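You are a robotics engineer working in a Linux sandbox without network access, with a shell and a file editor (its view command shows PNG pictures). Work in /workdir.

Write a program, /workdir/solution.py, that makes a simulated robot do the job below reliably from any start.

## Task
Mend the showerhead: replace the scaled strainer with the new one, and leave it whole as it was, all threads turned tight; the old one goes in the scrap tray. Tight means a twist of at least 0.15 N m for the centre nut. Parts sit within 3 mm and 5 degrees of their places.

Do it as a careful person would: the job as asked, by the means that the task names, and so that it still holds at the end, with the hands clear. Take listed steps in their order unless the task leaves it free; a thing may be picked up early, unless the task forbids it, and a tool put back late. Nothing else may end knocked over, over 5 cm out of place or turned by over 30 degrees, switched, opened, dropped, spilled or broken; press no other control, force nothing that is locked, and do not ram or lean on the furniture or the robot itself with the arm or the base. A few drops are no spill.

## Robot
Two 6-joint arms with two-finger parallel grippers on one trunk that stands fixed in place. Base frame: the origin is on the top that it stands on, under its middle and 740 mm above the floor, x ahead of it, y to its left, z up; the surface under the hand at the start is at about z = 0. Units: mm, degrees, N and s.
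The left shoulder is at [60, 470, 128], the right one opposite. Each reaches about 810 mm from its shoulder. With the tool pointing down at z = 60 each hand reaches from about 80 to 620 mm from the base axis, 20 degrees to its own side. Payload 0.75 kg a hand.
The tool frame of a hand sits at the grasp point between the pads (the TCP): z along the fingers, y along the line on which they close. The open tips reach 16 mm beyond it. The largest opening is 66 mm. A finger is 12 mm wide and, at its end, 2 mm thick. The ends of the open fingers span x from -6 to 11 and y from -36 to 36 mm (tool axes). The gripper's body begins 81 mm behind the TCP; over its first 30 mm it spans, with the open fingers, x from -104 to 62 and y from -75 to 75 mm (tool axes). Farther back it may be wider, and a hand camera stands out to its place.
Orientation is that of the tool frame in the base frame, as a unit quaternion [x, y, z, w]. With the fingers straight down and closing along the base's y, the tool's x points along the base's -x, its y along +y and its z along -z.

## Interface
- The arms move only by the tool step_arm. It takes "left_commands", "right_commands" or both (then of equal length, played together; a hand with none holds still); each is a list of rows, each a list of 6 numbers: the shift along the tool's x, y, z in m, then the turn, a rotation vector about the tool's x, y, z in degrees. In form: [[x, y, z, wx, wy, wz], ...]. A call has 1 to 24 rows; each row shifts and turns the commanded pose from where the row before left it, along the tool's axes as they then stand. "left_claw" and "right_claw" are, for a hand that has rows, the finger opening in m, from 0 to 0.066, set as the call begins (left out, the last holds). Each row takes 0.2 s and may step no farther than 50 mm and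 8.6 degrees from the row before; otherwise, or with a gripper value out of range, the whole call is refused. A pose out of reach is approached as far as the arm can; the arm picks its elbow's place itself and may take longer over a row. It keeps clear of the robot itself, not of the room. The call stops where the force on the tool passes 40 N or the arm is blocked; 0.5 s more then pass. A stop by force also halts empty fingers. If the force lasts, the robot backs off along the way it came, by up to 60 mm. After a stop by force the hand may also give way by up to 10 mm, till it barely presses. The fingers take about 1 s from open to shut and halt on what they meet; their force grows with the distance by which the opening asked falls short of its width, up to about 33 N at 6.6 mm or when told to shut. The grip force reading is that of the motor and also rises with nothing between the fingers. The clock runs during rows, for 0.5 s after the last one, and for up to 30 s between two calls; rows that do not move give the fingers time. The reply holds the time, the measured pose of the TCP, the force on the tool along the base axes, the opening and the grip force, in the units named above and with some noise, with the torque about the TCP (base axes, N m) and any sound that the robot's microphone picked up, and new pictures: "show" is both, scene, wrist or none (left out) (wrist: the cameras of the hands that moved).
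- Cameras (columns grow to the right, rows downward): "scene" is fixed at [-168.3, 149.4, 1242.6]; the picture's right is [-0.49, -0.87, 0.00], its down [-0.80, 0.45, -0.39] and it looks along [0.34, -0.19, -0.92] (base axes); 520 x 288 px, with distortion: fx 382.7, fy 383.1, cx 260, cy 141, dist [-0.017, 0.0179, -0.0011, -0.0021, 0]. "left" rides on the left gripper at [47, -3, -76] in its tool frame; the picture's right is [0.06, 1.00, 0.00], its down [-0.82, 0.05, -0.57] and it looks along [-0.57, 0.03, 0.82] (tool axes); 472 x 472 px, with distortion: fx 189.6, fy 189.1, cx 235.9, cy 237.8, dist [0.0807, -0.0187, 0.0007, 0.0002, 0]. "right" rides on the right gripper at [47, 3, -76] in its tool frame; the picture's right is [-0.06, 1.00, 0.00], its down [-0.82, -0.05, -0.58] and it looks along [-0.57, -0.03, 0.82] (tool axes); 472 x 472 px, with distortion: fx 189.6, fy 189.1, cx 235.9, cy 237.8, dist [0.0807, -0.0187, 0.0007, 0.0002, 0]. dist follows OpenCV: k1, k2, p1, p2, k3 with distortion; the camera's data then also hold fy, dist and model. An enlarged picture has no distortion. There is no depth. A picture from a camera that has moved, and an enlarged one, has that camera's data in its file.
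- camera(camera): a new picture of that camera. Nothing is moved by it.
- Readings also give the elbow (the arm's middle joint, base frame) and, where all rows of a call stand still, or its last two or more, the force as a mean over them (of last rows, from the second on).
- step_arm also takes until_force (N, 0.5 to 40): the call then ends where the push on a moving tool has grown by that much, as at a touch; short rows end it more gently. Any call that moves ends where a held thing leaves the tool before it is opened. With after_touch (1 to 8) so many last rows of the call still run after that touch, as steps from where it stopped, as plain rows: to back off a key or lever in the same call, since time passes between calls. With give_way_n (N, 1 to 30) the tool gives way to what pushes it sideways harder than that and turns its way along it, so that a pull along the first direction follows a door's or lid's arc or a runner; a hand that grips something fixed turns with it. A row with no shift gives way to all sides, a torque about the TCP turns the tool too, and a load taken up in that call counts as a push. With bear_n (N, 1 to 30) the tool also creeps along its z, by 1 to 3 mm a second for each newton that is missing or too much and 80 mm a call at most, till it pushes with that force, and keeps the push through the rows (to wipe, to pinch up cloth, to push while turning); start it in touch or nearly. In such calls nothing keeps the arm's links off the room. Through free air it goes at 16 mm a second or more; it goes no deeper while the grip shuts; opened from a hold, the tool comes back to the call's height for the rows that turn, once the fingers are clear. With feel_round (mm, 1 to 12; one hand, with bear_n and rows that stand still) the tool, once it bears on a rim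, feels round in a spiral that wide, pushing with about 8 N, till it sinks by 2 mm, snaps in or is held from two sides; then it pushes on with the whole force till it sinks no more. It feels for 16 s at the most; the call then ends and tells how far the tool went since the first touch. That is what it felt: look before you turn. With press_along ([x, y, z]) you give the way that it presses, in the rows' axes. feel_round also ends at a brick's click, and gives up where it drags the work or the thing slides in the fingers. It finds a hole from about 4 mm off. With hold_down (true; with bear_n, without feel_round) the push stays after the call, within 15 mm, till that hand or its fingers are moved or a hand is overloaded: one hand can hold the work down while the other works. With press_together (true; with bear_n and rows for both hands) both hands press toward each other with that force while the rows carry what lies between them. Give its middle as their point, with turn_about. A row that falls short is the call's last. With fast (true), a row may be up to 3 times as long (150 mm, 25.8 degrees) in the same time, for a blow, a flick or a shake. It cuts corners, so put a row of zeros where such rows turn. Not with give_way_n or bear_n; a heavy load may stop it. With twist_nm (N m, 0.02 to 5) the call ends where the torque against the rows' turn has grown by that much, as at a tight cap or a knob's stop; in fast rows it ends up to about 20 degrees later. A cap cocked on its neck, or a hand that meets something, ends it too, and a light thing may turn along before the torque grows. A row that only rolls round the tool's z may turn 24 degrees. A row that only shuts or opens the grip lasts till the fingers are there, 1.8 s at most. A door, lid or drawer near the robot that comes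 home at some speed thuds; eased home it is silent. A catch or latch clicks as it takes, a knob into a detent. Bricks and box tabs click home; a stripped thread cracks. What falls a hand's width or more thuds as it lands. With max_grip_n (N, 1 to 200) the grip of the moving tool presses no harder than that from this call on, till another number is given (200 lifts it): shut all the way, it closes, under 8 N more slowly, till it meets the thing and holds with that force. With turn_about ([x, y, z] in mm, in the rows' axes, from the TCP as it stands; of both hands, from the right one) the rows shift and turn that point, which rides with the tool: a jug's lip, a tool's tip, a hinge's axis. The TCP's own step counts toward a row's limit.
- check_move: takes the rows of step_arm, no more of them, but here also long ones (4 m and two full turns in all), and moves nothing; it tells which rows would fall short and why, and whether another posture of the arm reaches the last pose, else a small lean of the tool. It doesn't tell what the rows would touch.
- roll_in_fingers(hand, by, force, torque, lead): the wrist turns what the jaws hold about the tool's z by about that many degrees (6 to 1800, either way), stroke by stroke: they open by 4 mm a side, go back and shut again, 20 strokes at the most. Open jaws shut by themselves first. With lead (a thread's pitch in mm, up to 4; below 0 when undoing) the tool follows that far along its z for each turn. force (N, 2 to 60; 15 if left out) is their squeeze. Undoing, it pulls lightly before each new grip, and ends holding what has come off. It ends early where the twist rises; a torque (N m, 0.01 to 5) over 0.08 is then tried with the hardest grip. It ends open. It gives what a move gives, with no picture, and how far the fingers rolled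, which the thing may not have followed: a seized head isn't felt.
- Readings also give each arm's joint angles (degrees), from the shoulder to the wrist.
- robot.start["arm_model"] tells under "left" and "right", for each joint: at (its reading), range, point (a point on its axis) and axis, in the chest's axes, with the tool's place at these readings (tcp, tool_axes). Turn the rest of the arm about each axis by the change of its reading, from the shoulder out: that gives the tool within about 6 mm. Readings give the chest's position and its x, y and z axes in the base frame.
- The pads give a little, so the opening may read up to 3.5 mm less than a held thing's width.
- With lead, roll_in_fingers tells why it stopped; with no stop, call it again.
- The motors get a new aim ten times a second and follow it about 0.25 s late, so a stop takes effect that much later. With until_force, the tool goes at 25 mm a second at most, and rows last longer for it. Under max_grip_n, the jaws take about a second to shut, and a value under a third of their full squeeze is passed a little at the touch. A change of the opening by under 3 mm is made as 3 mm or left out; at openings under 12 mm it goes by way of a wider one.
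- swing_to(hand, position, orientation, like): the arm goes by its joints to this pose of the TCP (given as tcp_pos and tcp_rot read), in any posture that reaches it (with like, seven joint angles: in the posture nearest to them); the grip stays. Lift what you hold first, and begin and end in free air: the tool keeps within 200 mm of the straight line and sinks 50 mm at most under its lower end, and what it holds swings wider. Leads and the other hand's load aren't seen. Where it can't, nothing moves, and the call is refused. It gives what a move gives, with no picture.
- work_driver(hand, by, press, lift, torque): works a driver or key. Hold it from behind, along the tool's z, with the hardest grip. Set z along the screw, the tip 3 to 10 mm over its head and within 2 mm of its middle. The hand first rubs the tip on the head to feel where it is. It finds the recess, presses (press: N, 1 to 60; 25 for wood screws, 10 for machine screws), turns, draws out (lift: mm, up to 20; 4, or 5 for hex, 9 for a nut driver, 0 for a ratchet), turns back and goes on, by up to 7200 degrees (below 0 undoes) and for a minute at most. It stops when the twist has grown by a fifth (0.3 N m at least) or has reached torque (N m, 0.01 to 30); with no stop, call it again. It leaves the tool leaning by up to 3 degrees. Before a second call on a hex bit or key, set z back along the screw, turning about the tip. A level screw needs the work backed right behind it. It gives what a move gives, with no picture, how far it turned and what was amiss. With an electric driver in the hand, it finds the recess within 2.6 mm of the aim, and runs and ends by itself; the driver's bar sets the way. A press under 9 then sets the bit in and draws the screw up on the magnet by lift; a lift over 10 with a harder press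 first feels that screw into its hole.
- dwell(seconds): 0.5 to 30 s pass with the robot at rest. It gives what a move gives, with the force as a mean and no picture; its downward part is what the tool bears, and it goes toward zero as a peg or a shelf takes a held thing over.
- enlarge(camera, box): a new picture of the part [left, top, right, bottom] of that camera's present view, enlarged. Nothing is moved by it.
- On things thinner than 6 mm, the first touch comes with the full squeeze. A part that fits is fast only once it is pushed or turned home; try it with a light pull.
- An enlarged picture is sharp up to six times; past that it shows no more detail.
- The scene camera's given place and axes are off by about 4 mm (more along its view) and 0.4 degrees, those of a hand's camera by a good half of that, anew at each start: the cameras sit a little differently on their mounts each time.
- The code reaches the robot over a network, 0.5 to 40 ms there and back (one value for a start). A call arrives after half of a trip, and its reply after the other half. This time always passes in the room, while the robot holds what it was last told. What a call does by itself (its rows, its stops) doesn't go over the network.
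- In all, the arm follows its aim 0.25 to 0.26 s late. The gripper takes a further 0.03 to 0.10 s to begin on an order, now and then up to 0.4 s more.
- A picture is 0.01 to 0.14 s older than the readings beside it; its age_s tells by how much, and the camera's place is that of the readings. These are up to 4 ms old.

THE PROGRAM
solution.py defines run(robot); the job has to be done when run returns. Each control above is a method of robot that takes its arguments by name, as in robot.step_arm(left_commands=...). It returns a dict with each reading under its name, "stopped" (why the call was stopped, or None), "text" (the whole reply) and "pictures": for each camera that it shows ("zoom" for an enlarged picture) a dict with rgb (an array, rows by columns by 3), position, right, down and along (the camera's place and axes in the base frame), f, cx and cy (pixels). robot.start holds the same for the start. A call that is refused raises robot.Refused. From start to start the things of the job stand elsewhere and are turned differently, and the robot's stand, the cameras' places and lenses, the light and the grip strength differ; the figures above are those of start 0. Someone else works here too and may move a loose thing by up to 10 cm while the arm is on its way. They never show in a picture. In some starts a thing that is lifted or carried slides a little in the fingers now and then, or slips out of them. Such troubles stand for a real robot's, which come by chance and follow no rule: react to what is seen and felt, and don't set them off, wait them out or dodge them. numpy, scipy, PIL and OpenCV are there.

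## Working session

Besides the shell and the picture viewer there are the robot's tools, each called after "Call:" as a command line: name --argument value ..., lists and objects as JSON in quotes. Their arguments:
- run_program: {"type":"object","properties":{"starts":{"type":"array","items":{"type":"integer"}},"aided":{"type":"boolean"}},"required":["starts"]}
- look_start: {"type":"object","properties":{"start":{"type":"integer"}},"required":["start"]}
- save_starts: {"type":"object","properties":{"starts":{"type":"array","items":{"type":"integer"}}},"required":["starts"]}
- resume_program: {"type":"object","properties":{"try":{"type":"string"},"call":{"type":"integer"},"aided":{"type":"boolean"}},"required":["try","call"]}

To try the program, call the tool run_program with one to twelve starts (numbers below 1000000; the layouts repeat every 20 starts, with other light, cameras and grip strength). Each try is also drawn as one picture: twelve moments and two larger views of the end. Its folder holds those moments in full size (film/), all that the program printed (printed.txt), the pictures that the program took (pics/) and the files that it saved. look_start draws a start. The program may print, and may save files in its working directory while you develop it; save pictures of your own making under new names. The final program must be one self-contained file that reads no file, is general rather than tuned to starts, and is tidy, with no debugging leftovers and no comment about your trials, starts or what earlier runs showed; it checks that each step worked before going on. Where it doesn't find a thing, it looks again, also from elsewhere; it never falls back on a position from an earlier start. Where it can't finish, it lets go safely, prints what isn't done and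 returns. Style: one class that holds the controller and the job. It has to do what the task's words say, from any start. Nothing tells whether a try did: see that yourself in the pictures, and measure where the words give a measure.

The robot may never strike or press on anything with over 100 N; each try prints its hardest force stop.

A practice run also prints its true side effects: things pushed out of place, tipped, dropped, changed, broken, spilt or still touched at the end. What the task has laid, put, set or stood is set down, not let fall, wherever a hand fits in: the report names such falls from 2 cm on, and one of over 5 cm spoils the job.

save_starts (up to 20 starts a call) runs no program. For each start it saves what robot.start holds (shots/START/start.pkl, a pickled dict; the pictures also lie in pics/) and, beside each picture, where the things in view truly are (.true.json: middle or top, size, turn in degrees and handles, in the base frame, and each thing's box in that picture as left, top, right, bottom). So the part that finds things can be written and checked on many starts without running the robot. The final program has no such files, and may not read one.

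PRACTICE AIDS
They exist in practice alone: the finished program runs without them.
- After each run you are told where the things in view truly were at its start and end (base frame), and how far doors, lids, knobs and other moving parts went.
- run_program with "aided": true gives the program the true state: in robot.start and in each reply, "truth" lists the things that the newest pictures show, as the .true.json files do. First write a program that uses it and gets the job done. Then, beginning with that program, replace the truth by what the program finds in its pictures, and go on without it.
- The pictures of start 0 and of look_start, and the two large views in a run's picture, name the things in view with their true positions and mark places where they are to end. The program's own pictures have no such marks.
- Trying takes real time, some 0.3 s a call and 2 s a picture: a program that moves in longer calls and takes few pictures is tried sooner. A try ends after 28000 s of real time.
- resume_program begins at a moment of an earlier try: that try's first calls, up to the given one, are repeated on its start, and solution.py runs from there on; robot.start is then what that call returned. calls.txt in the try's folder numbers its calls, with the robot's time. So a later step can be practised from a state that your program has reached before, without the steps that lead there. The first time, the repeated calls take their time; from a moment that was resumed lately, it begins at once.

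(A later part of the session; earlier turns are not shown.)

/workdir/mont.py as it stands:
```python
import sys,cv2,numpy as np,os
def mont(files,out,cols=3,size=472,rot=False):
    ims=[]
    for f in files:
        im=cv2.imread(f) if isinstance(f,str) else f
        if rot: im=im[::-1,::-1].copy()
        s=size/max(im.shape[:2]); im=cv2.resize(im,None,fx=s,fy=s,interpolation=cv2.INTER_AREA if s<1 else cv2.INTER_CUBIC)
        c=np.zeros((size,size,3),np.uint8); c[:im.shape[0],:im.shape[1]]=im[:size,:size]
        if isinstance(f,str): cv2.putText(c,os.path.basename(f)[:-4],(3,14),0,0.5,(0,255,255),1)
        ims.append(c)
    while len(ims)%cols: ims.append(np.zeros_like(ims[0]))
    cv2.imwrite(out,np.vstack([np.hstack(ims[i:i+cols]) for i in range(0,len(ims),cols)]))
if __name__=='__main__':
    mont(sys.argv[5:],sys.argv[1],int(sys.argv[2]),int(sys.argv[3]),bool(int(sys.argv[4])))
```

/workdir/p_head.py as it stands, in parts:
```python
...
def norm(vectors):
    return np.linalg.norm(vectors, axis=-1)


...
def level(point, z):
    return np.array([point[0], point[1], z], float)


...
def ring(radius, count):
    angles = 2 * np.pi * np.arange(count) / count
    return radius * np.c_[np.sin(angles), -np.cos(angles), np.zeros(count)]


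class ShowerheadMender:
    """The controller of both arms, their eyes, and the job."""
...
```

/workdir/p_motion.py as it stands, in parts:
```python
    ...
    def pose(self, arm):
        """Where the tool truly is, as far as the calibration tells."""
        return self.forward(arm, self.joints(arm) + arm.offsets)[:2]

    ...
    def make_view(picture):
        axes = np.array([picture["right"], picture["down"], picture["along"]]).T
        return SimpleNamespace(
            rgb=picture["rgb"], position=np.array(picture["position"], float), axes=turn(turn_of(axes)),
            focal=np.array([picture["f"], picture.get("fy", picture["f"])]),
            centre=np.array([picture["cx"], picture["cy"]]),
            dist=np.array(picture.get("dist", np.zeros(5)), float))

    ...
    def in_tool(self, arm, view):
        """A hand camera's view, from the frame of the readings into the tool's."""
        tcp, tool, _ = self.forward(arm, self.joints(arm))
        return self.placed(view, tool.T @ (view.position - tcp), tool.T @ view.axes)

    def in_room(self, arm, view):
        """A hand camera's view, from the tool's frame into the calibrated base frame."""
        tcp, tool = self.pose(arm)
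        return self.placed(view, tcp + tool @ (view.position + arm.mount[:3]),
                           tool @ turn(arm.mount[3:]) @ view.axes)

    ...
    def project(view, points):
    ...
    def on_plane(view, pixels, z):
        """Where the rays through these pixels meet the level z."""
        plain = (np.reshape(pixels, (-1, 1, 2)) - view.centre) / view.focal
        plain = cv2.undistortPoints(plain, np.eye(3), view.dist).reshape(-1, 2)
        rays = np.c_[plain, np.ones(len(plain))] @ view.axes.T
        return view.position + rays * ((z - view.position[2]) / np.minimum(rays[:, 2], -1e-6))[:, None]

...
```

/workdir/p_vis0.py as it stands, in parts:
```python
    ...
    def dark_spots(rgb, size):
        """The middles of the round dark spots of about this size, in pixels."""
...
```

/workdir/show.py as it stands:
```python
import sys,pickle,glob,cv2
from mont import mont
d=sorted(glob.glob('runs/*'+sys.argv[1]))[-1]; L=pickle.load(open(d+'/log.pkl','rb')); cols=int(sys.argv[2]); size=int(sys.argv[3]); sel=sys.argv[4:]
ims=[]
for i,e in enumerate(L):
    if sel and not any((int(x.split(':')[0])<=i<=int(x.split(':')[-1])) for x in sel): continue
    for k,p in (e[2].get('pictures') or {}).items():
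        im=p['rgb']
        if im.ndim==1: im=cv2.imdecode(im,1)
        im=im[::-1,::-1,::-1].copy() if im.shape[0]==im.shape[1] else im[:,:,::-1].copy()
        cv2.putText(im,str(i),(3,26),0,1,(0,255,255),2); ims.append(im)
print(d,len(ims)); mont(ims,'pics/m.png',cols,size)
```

```bash
cd /workdir; d=$(ls -d runs/* | tail -1); echo $d; cat $d/out.txt | grep -v "leaflet\|board"; tail -1 $d/calls.txt; python3 show.py _start0 5 300 1:999
```

```text
runs/011_start0
     new strainer [292.0, 85.0, 18.0] [40.0, 38.0, 14.0] 152.0 0 [11.0, 25.0]
     water spreader [266.0, -40.0, 84.0] [80.0, 78.0, 13.0] -90.0 0 [77.0, 90.0]
5  p [259.8 -35.6  98. ] tilt [-0.  -0.1] yaw 65.4 lag [-0.2  0.   0.   0.1  0.3 -0. ] F [3.0, 8.0, 2.2] 0.0 gap 41.7
8 grip p [259.6 -35.2  98. ] tilt [-0.1  0.1] yaw 65.4 lag [-0.   0.  -0.  -0.1  0.1  0. ] F [1.3, 0.8, -0.8] 0.01 gap 21.8
10 lift p [260.3 -33.9 139.5] tilt [ 0.  -0.1] yaw 65.4 lag [ 0.1 -1.5 -0.1 -0.1  0.3  0.3] F [-0.1, 1.2, -5.5] -0.02 gap 21.8
     new strainer [292.0, 85.0, 18.0] [40.0, 38.0, 14.0] 152.0 0 [11.0, 25.0]
     water spreader [265.0, -38.0, 125.0] [80.0, 78.0, 13.0] -93.0 0 [119.0, 132.0]
16 down p [ 188.8 -271.1   31.2] tilt [0.  0.8] yaw 65.0 lag [ 0.2  1.5  0.7 -0.8 -0.2  0.4] F [0.5, -0.2, 17.8] -0.09 gap 21.8
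     new strainer [292.0, 85.0, 18.0] [40.0, 38.0, 14.0] 152.0 0 [11.0, 25.0]
     water spreader [194.0, -276.0, 18.0] [80.0, 78.0, 13.0] -93.0 0 [11.0, 24.0]
     new strainer [292.0, 85.0, 18.0] [40.0, 38.0, 14.0] 152.0 0 [11.0, 25.0]
     scaled strainer [265.0, -40.0, 70.0] [40.0, 38.0, 14.0] -90.0 0 [63.0, 77.0]
28  p [260.3 -36.5  82.4] tilt [-0.1 -0. ] yaw 65.4 lag [-0.1 -1.1  0.2  0.1 -0.3 -0. ] F [-1.9, -1.0, -5.8] -0.07 gap 53.7
31 grip p [260.  -36.7  82.4] tilt [-0.2 -0.1] yaw 65.5 lag [ 0.  -0.   0.  -0.1 -0.1  0.1] F [-0.7, -2.6, 0.1] -0.03 gap 38.9
33 lift p [260.  -35.2 137.4] tilt [ 0.1 -0.3] yaw 65.6 lag [ 0.  -1.6 -0.1 -0.   0.2  0.4] F [0.7, -0.5, -6.2] 0.03 gap 38.9
     new strainer [292.0, 85.0, 18.0] [40.0, 38.0, 14.0] 152.0 0 [11.0, 25.0]
     water spreader [194.0, -276.0, 18.0] [80.0, 78.0, 13.0] -93.0 0 [11.0, 24.0]
     scaled strainer [266.0, -39.0, 125.0] [40.0, 38.0, 14.0] -89.0 0 [118.0, 132.0]
39 down p [ 339.3 -234.8   33.6] tilt [-0.   0.9] yaw 65.2 lag [-0.2  1.2  0.9 -1.1 -0.2  0.7] F [0.1, 1.2, 13.8] -0.1 gap 38.9
     new strainer [292.0, 85.0, 18.0] [40.0, 38.0, 14.0] 152.0 0 [11.0, 25.0]
     scaled strainer [344.0, -237.0, 22.0] [40.0, 38.0, 14.0] -90.0 0 [15.0, 29.0]
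     new strainer [292.0, 85.0, 18.0] [40.0, 38.0, 14.0] 152.0 0 [11.0, 25.0]
     water spreader [194.0, -276.0, 18.0] [80.0, 78.0, 13.0] -93.0 0 [11.0, 24.0]
     spray plate [195.0, -171.0, 18.0] [96.0, 93.0, 14.0] -92.0 0 [11.0, 25.0]
     centre nut [162.0, -41.0, 20.0] [27.0, 27.0, 17.0] -91.0 0 [11.0, 28.0]
     scaled strainer [344.0, -237.0, 22.0] [40.0, 38.0, 14.0] -90.0 0 [15.0, 29.0]
     showerhead [265.0, -40.0, 63.0] [124.0, 124.0, 104.0] -90.0 0 [11.0, 115.0]
     scrap tray [345.0, -240.0, 24.0] [110.0, 90.0, 25.0] -90.0 0 [11.0, 36.0]
235 328.5 s enlarge
runs/011_start0 15
```

View /workdir/pics/m.png

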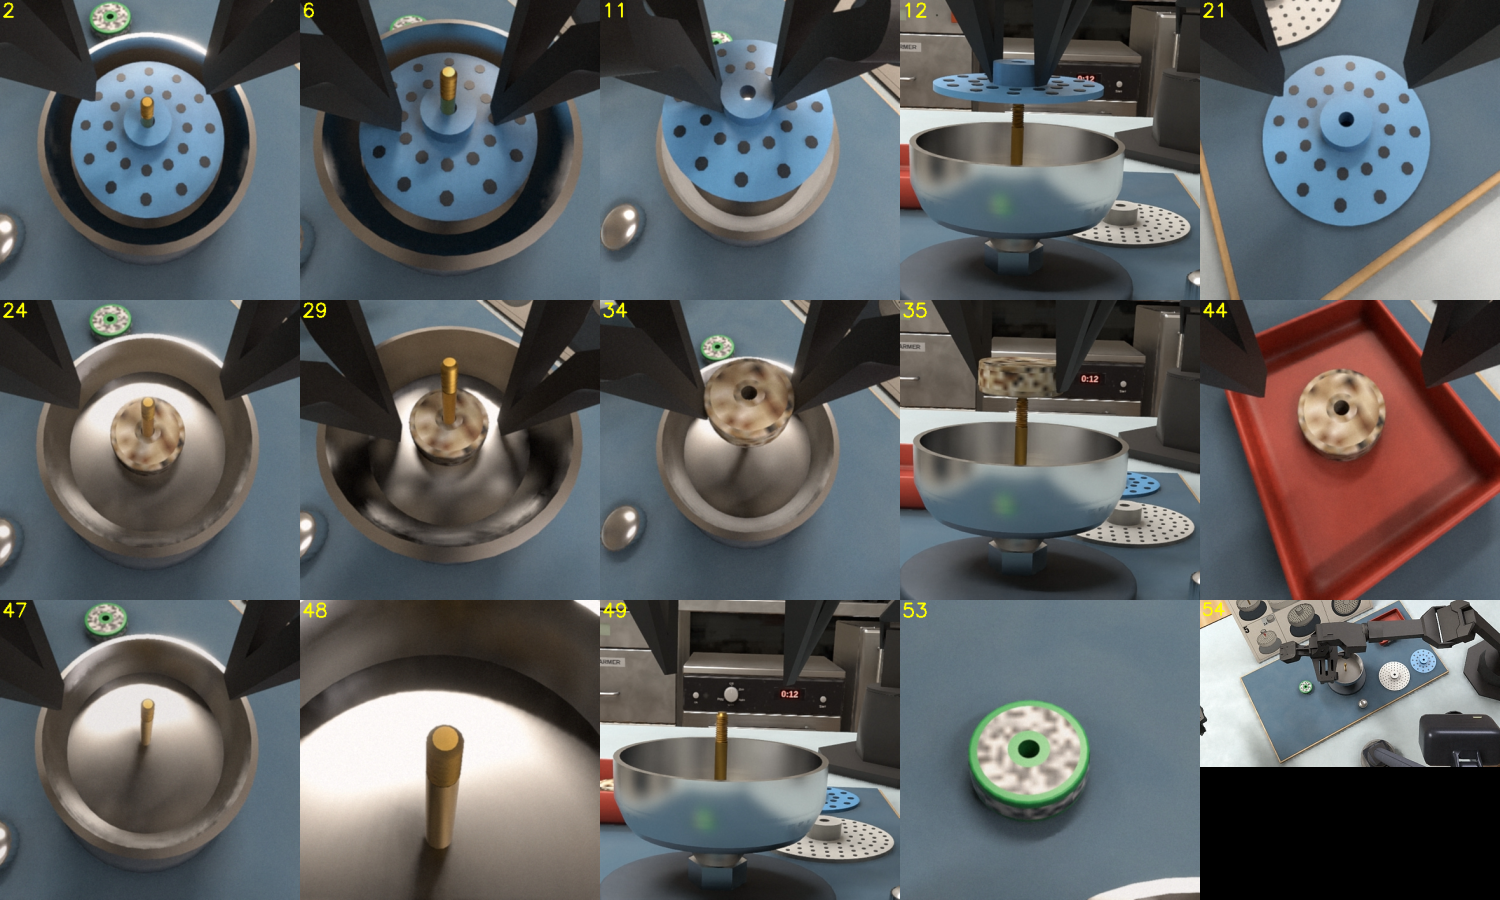

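```bash
cd /workdir
cat > off.py <<'E'
import pickle,glob,cv2,numpy as np
exec(''.join(open(f).read() for f in open('parts.txt').read().split()))
np.set_printoptions(suppress=True,precision=2,linewidth=200)
from mont import mont
_c={}
def load(run):
    if run not in _c: _c.clear(); _c[run]=pickle.load(open(sorted(glob.glob('runs/'+run+('' if 'start' in run else '*')))[-1]+'/log.pkl','rb'))
    return _c[run]
def at(run,i):
    L=load(run); b=ShowerheadMender.__new__(ShowerheadMender); b.__dict__.update(pickle.loads(L[i][3]))
    for a in (b.left,b.right): a.lens.rgb=np.zeros((472,472,3),np.uint8)
    b.state=[e[2] for e in L[:i+1] if 'left_tcp_pos' in e[2]][-1]; v=None;a=None
    for c,p in L[i][2]['pictures'].items():
        v=b.make_view({**p,'rgb':cv2.imdecode(p['rgb'],1)}); c=L[i][1].get('camera',c)
        if c!='scene': a=getattr(b,c); v=b.in_room(a,b.in_tool(a,v))
    return b,a,v
def top(b,v,c,half,res,circles=()):
    g=np.arange(-half,half+1e-6,res); X,Y=np.meshgrid(g,g)
    u=b.project(v,np.stack([c[0]-Y,c[1]-X,np.full_like(X,c[2])],-1)).astype(np.float32)
    im=cv2.remap(v.rgb,u[...,0],u[...,1],cv2.INTER_CUBIC)[:,:,::-1].copy()
    for r in circles:
        for p in ring(r,36): cv2.circle(im,(int(round((p[0]+half)/res)),int(round((p[1]+half)/res))),1,(0,0,255),-1)
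    return im
E
python3 - <<'E'
from off import *
ims=[]
b,a,v=at('011',47); H=b.H; ims.append(top(b,v,H,58,.25,(49,53)))
b,a,v=at('011',48); ims.append(top(b,v,level(H,115),6,.025,(2,3)))
b,a,v=at('011',53); ims.append(top(b,v,level(H+[27,125,0],25),25,.1,(3.5,7,17,20)))
b,a,v=at('010',10); ims.append(top(b,v,level(H+[-103,-1,0],26),20,.1,(13,)))
for i in (44,46):
    b,a,v=at('010',i); p,M=b.pose(a); X,Z=np.meshgrid(np.arange(-120,120,.5),np.arange(-220,20,.5)); k=0 if i==44 else 1
    u=b.project(v,p+X[...,None]*M[:,k]+Z[...,None]*M[:,2]).astype(np.float32); im=cv2.remap(v.rgb,u[...,0],u[...,1],cv2.INTER_CUBIC)[:,:,::-1].copy()
    im=(255*(im/255.)**.6).astype(np.uint8); im[::40,::4]=(0,0,255); im[::4,::40]=(0,0,255); im[440]=im[:,240]=(0,255,0); ims.append(im)
mont(ims,'pics/m.png',3,470)
b,a,v=at('011',2); u=b.dark_spots(v.rgb,5); P=b.on_plane(v,u,80)-H; r=norm(P[:,:2]); P=P[(r>15)&(r<38)]
for lo,hi in ((15,26),(26,38)):
    Q=P[(norm(P[:,:2])>lo)&(norm(P[:,:2])<hi),:2]; x=least_squares(lambda x:norm(Q-x[:2])-x[2],[0,0,25],loss='cauchy',f_scale=.2).x; print(x,np.sort(np.degrees(np.arctan2(*(Q-x[:2]).T[::-1]))).round(0))
E
```

```text
[-0.57 -0.37 20.97] [-149. -120.  -90.  -59.  -29.    0.   30.   60.   90.  120.  150.  180.]
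[-0.83 -0.81 32.49] [-150. -120.  -89.  -59.  -29.    1.   31.   90.  122.  149.  179.]
```

View /workdir/pics/m.png

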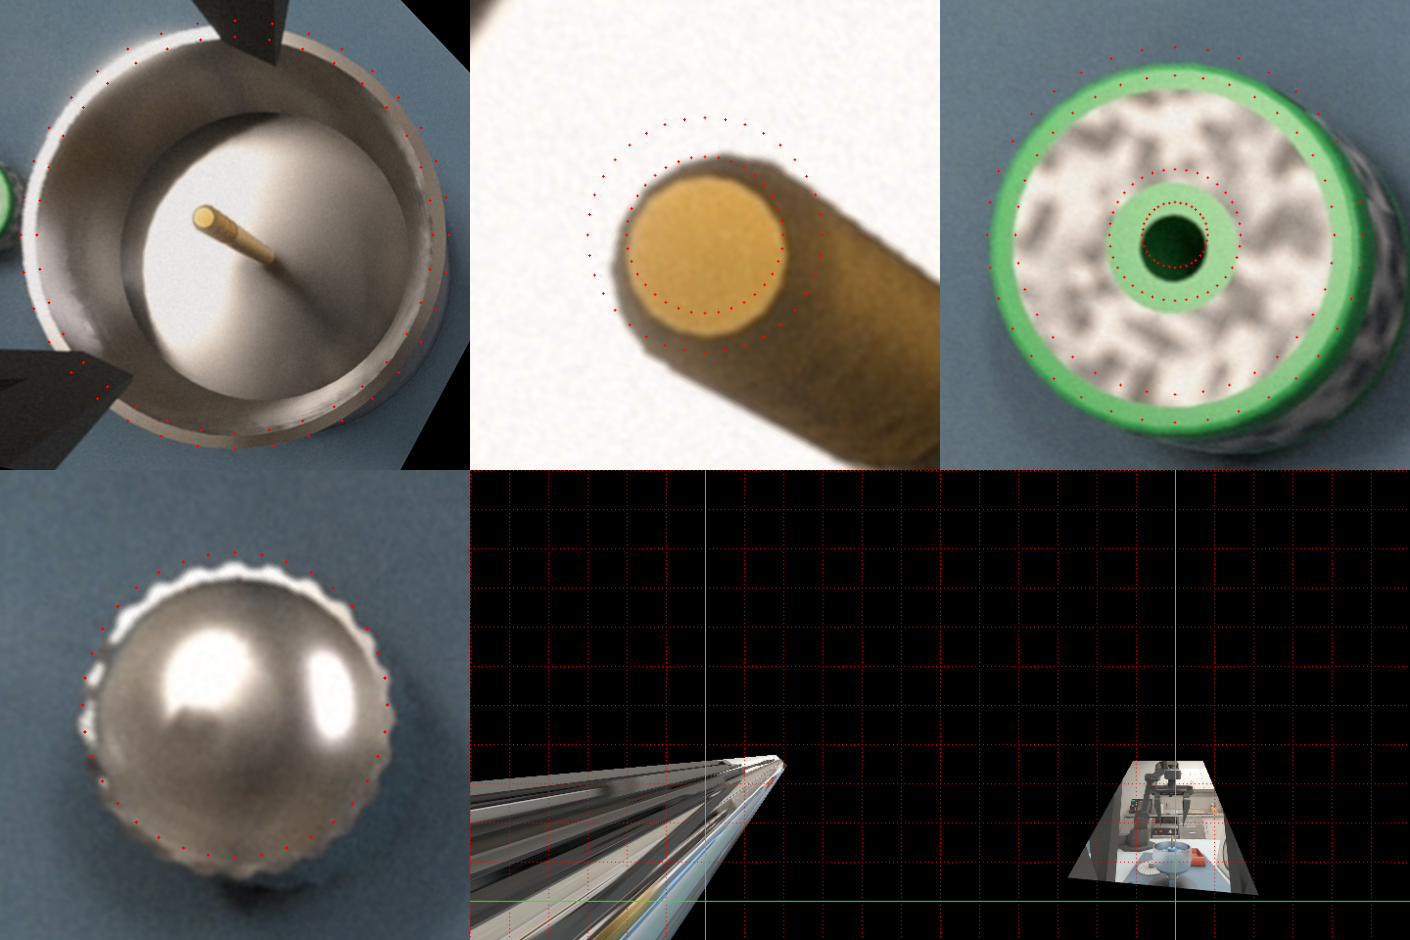

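```bash
cd /workdir && ls && cat parts.txt && cat p_head.py p_motion.py
```

```text
base0.py
base1.py
base2.py
cal.py
dev.py
j1.py
j2.py
j3.py
kin.py
lag.py
mk.py
mont.py
off.py
p_head.py
p_motion.py
p_vis0.py
parts.txt
pics
plot.py
runs
shots
show.py
solution.py
start0
tab.py
vis.py
p_head.py p_motion.py p_vis0.py
"""Mend a showerhead: take it apart, swap the strainer, and put it together again."""
from types import SimpleNamespace

import cv2
import numpy as np
from scipy import ndimage
from scipy.optimize import least_squares
from scipy.spatial import cKDTree
from scipy.spatial.transform import Rotation

UP = np.array([0.0, 0.0, 1.0])
FLAT = np.array([1.0, 1.0, 0.0])
JOINTS = [0, 1, 3, 4, 5, 6]
PLAY = np.radians([0.2, 1.05, 0.4, 0.2, 0.2, 0.22])


def turn(degrees):
    """The rotation matrix of a rotation vector."""
    return Rotation.from_rotvec(degrees, degrees=True).as_matrix()


def turn_of(matrix):
    """The rotation vector of a rotation matrix, in degrees."""
    return Rotation.from_matrix(matrix).as_rotvec(degrees=True)


def norm(vectors):
    return np.linalg.norm(vectors, axis=-1)


def wrap(angle, period=360.0):
    return (angle + period / 2) % period - period / 2


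def level(point, z):
    return np.array([point[0], point[1], z], float)


def pointing_down(yaw, lean=0.0):
    """Tool axes with the fingers down and the camera facing along the heading yaw."""
    return turn(UP * yaw) @ turn([0, -lean, 0]) @ np.diag([-1.0, 1.0, -1.0])


def heading(axes):
    return np.degrees(np.arctan2(-axes[0, 1], axes[1, 1]))


def ring(radius, count):
    angles = 2 * np.pi * np.arange(count) / count
    return radius * np.c_[np.sin(angles), -np.cos(angles), np.zeros(count)]


class ShowerheadMender:
    """The controller of both arms, their eyes, and the job."""

    def __init__(self, robot):
        self.robot = robot
        self.state = robot.start
        self.left, self.right = self.make_arm("left", 1), self.make_arm("right", -1)

    # ------------------------------------------------------------------ kinematics

    def make_arm(self, name, side):
        model = self.state["arm_model"][name]
        chest = np.array(self.state["chest position"])
        axes = np.array(model["axis"])[JOINTS]
        arm = SimpleNamespace(
            name=name, side=side, home=np.radians(model["at"])[JOINTS],
            points=np.array(model["point"])[JOINTS] + chest, axes=axes / norm(axes)[:, None],
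            limits=np.radians(model["range"])[JOINTS], tcp=np.array(model["tcp"]) + chest,
            tool=turn(turn_of(np.array(model["tool_axes"]).T)),
            offsets=np.zeros(6), mount=np.zeros(6), play=PLAY.copy(), sightings=[])
        self.forget_aim(arm)
        arm.lens = self.in_tool(arm, self.make_view(self.state["pictures"][name]))
        return arm

    @staticmethod
    def forward(arm, joints):
        """Tool position, tool axes and Jacobian at these joint angles."""
        axes, shift, lines, points = np.eye(3), np.zeros(3), [], []
        turns = turn(arm.axes * np.degrees(joints - arm.home)[:, None])
        for axis, point, joint_turn in zip(arm.axes, arm.points, turns):
            lines.append(axes @ axis)
            points.append(axes @ point + shift)
            shift = shift + axes @ (point - joint_turn @ point)
            axes = axes @ joint_turn
        tcp, lines = axes @ arm.tcp + shift, np.array(lines)
        return tcp, axes @ arm.tool, np.vstack([np.cross(lines, tcp - np.array(points)).T, lines.T])

    def inverse(self, arm, position, axes, seed):
        """The joint readings that truly put the tool at this pose; None if out of reach."""
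        joints = np.array(seed, float)
        for _ in range(40):
            tcp, tool, jacobian = self.forward(arm, joints + arm.offsets)
            error = np.r_[position - tcp, np.radians(turn_of(axes @ tool.T))]
            if np.abs(error).max() < 1e-3:
                joints[5] = wrap(joints[5], 2 * np.pi)
                room = np.minimum(joints - arm.limits[:, 0], arm.limits[:, 1] - joints)
                return joints if np.all(room > np.radians([3, 3, 10, 3, 3, 3])) else None
            step = np.linalg.lstsq(jacobian, error, rcond=None)[0]
            joints += step * min(1.0, 0.3 / np.abs(step).max())
        return None

    def joints(self, arm):
        """The joint readings, refined by the tool's pose reading."""
        joints = np.radians(self.state[arm.name + "_joint angles"])[JOINTS]
        tcp, tool, jacobian = self.forward(arm, joints)
        axes = Rotation.from_quat(self.state[arm.name + "_tcp_rot"]).as_matrix()
        error = np.r_[self.state[arm.name + "_tcp_pos"] - tcp, np.radians(turn_of(axes @ tool.T))]
        weights = np.repeat([1 / 150, 0.7], 3)
        system = np.vstack([jacobian * weights[:, None], np.eye(6)])
        return joints + np.linalg.lstsq(system, np.r_[error * weights, np.zeros(6)], rcond=None)[0]

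    def pose(self, arm):
        """Where the tool truly is, as far as the calibration tells."""
        return self.forward(arm, self.joints(arm) + arm.offsets)[:2]

    def gap(self, arm):
        return self.state[arm.name + "_finger_gap"]

    @staticmethod
    def bearing(arm, point):
        """The heading from the shoulder to a point: the middle of the wrist's range there."""
        way = point - arm.points[0]
        return np.degrees(np.arctan2(way[1], way[0]))

    # ------------------------------------------------------------------ motion

    def call(self, control, **arguments):
        reply = getattr(self.robot, control)(**arguments)
        if "left_tcp_pos" in reply:
            self.state = reply
        return reply

    def forget_aim(self, arm):
        arm.aim = self.joints(arm)
        arm.doubt = [np.diag([play, 0.15 * play]) ** 2 for play in PLAY]

    def learn_play(self, arm, ways):
        """Refine each joint's command and dead band from how far it trailed in free air."""
        trail = arm.aim - self.joints(arm)
        for i in np.nonzero(ways)[0]:
            row = np.array([1.0, ways[i]])
            doubt = arm.doubt[i] + np.diag(np.radians([0.02, 0.005]) ** 2)
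            gain = doubt @ row / (row @ doubt @ row + np.radians(0.18) ** 2)
            surprise = np.clip(trail[i] - ways[i] * arm.play[i], -1.5 * PLAY[i], 1.5 * PLAY[i])
            arm.aim[i] -= gain[0] * surprise
            arm.play[i] += gain[1] * surprise
            arm.doubt[i] = doubt - np.outer(gain, row @ doubt)

    def drive(self, arm, path, claw=None, **options):
        """Lead the command through these joint angles. False if the call was stopped."""
        if claw is not None:
            options[arm.name + "_claw"] = claw / 1000
        for first in range(0, len(path), 24):
            tcp, tool, _ = self.forward(arm, arm.aim)
            rows = []
            for joints in path[first:first + 24]:
                next_tcp, next_tool, _ = self.forward(arm, joints)
                rows.append(np.r_[tool.T @ (next_tcp - tcp) / 1000, turn_of(tool.T @ next_tool)])
                tcp, tool, arm.aim = next_tcp, next_tool, joints.copy()
            options[arm.name + "_commands"] = np.round(rows, 7).tolist()
            reply = self.call("step_arm", **options)
            if reply["stopped"] or "out of reach" in reply["text"]:
                self.forget_aim(arm)
                return False
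        return True

    def plan(self, arm, position, axes, step):
        """Joint angles along the straight way to a pose; None if it is out of reach."""
        tcp, tool = self.pose(arm)
        middle = self.bearing(arm, tcp)
        start = middle + wrap(heading(tool) - middle)
        middle = self.bearing(arm, position)
        spin = middle + wrap(heading(axes) - middle) - start
        tilt = turn_of(turn(-UP * spin) @ axes @ tool.T)
        count = int(max(norm(position - tcp) / step, (abs(spin) + norm(tilt)) / 6.5, 1)) + 1
        path = [self.joints(arm)]
        for share in np.arange(1, count + 1) / count:
            path.append(self.inverse(arm, tcp + share * (position - tcp),
                                     turn(UP * spin * share) @ turn(tilt * share) @ tool, path[-1]))
            if path[-1] is None:
                return None
        return path

    def follow(self, arm, path, free=True, **options):
        """Follow a joint path, leading each moving joint by its dead band."""
        lead, commands = np.zeros(6), []
        for before, after in zip(path, path[1:]):
            lead = np.clip(lead + np.degrees(after - before) / 0.04, -1, 1)
            if not commands:
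                commands.append(before + 0.7 * lead * arm.play)
            commands.append(after + lead * arm.play)
        done = self.drive(arm, commands + commands[-1:], **options)
        if done and free:
            last = np.degrees(path[-1] - path[max(len(path) - 4, 0)])
            self.learn_play(arm, np.where((last * lead > 0.15) & (abs(last) < 2.5), np.sign(lead), 0))
        return done

    def move(self, arm, position, axes=None, step=22.0, **options):
        path = self.plan(arm, position, self.pose(arm)[1] if axes is None else axes, step)
        if path is None:
            raise RuntimeError(f"the {arm.name} hand cannot reach {np.round(position)}")
        return self.follow(arm, path, **options)

    def nudge(self, arm, shift, **options):
        """A small shift by waist, shoulder and wrist alone; the other joints stay put."""
        joints = self.joints(arm)
        jacobian = self.forward(arm, joints + arm.offsets)[2]
        change = np.zeros(6)
        change[[0, 1, 4]] = np.linalg.solve(jacobian[:3, [0, 1, 4]], shift)
        change[np.abs(change) * norm(jacobian[:3].T) < [0.2, 0.4, 0, 0, 0.2, 0]] = 0
        shares = np.linspace(0, 1, int(norm(shift) / 1.5) + 2)
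        return self.follow(arm, [joints + share * change for share in shares], **options)

    def settle(self, arm, position, axes, across=0.6, height=0.9, tries=8):
        """Work the tool up to a pose in free air, as closely as asked."""
        for _ in range(tries):
            tcp, tool = self.pose(arm)
            error = position - tcp
            if norm(error[:2]) > 2.5 or abs(error[2]) > 5 or norm(turn_of(axes @ tool.T)) > 1.1:
                self.move(arm, position, axes, step=3.0)
            elif norm(error[:2]) > across or abs(error[2]) > height:
                self.nudge(arm, error * [0.8, 0.8, 0.9 * (abs(error[2]) > 0.6 * height)])
            else:
                return True
        return False

    def jaws(self, arm, opening, force=None):
        """Set the fingers while the arm neither pushes nor pulls."""
        options = {} if force is None else {"max_grip_n": force}
        self.drive(arm, [self.joints(arm)])
        self.drive(arm, [arm.aim] * 2, claw=opening, **options)

    def twist(self, arm, degrees, rise=0.0, pace=20.0, **options):
        """Roll the wrist, anticlockwise from above, while the command rises by so much."""
        count = int(np.ceil(abs(degrees) / pace))
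        change = np.zeros(6)
        change[1] = rise / self.forward(arm, arm.aim)[2][2, 1]
        start = arm.aim + change
        change = np.radians([0, 0, 0, 0, 0, arm.side * degrees])
        return self.drive(arm, [start + change * i / count for i in range(count + 1)], **options)

    # ------------------------------------------------------------------ cameras

    @staticmethod
    def make_view(picture):
        axes = np.array([picture["right"], picture["down"], picture["along"]]).T
        return SimpleNamespace(
            rgb=picture["rgb"], position=np.array(picture["position"], float), axes=turn(turn_of(axes)),
            focal=np.array([picture["f"], picture.get("fy", picture["f"])]),
            centre=np.array([picture["cx"], picture["cy"]]),
            dist=np.array(picture.get("dist", np.zeros(5)), float))

    @staticmethod
    def placed(view, position, axes):
        return SimpleNamespace(**{**vars(view), "position": position, "axes": axes})

    def in_tool(self, arm, view):
        """A hand camera's view, from the frame of the readings into the tool's."""
        tcp, tool, _ = self.forward(arm, self.joints(arm))
        return self.placed(view, tool.T @ (view.position - tcp), tool.T @ view.axes)

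    def in_room(self, arm, view):
        """A hand camera's view, from the tool's frame into the calibrated base frame."""
        tcp, tool = self.pose(arm)
        return self.placed(view, tcp + tool @ (view.position + arm.mount[:3]),
                           tool @ turn(arm.mount[3:]) @ view.axes)

    @staticmethod
    def project(view, points):
        local = (points - view.position) @ view.axes
        depth = np.maximum(local[..., 2], 1.0)
        x, y = local[..., 0] / depth, local[..., 1] / depth
        k1, k2, p1, p2, _ = view.dist
        square = np.minimum(x * x + y * y, 3.5)
        gain = 1 + k1 * square + k2 * square ** 2
        return view.centre + view.focal * np.stack([
            x * gain + 2 * p1 * x * y + p2 * (square + 2 * x * x),
            y * gain + 2 * p2 * x * y + p1 * (square + 2 * y * y)], -1)

    @staticmethod
    def on_plane(view, pixels, z):
        """Where the rays through these pixels meet the level z."""
        plain = (np.reshape(pixels, (-1, 1, 2)) - view.centre) / view.focal
        plain = cv2.undistortPoints(plain, np.eye(3), view.dist).reshape(-1, 2)
        rays = np.c_[plain, np.ones(len(plain))] @ view.axes.T
        return view.position + rays * ((z - view.position[2]) / np.minimum(rays[:, 2], -1e-6))[:, None]

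    def look(self, arm, point, radius):
        """An enlarged picture, by this hand's camera, of a ball round the point."""
        lens = self.in_room(arm, arm.lens)
        size = lens.rgb.shape[0]
        rim = ring(radius, 16)
        pixels = self.project(lens, point + np.vstack([rim + UP * radius / 3, rim - UP * radius / 3]))
        low, high = np.clip([pixels.min(0), pixels.max(0)], 0, size)
        width = int(np.clip((high - low).max(), size / 6, size - 2))
        corner = np.clip((low + high - width) / 2, 0, size - width).astype(int)
        reply = self.call("enlarge", camera=arm.name, box=np.r_[corner, corner + width].tolist())
        return self.in_room(arm, self.in_tool(arm, self.make_view(reply["pictures"]["zoom"])))
```

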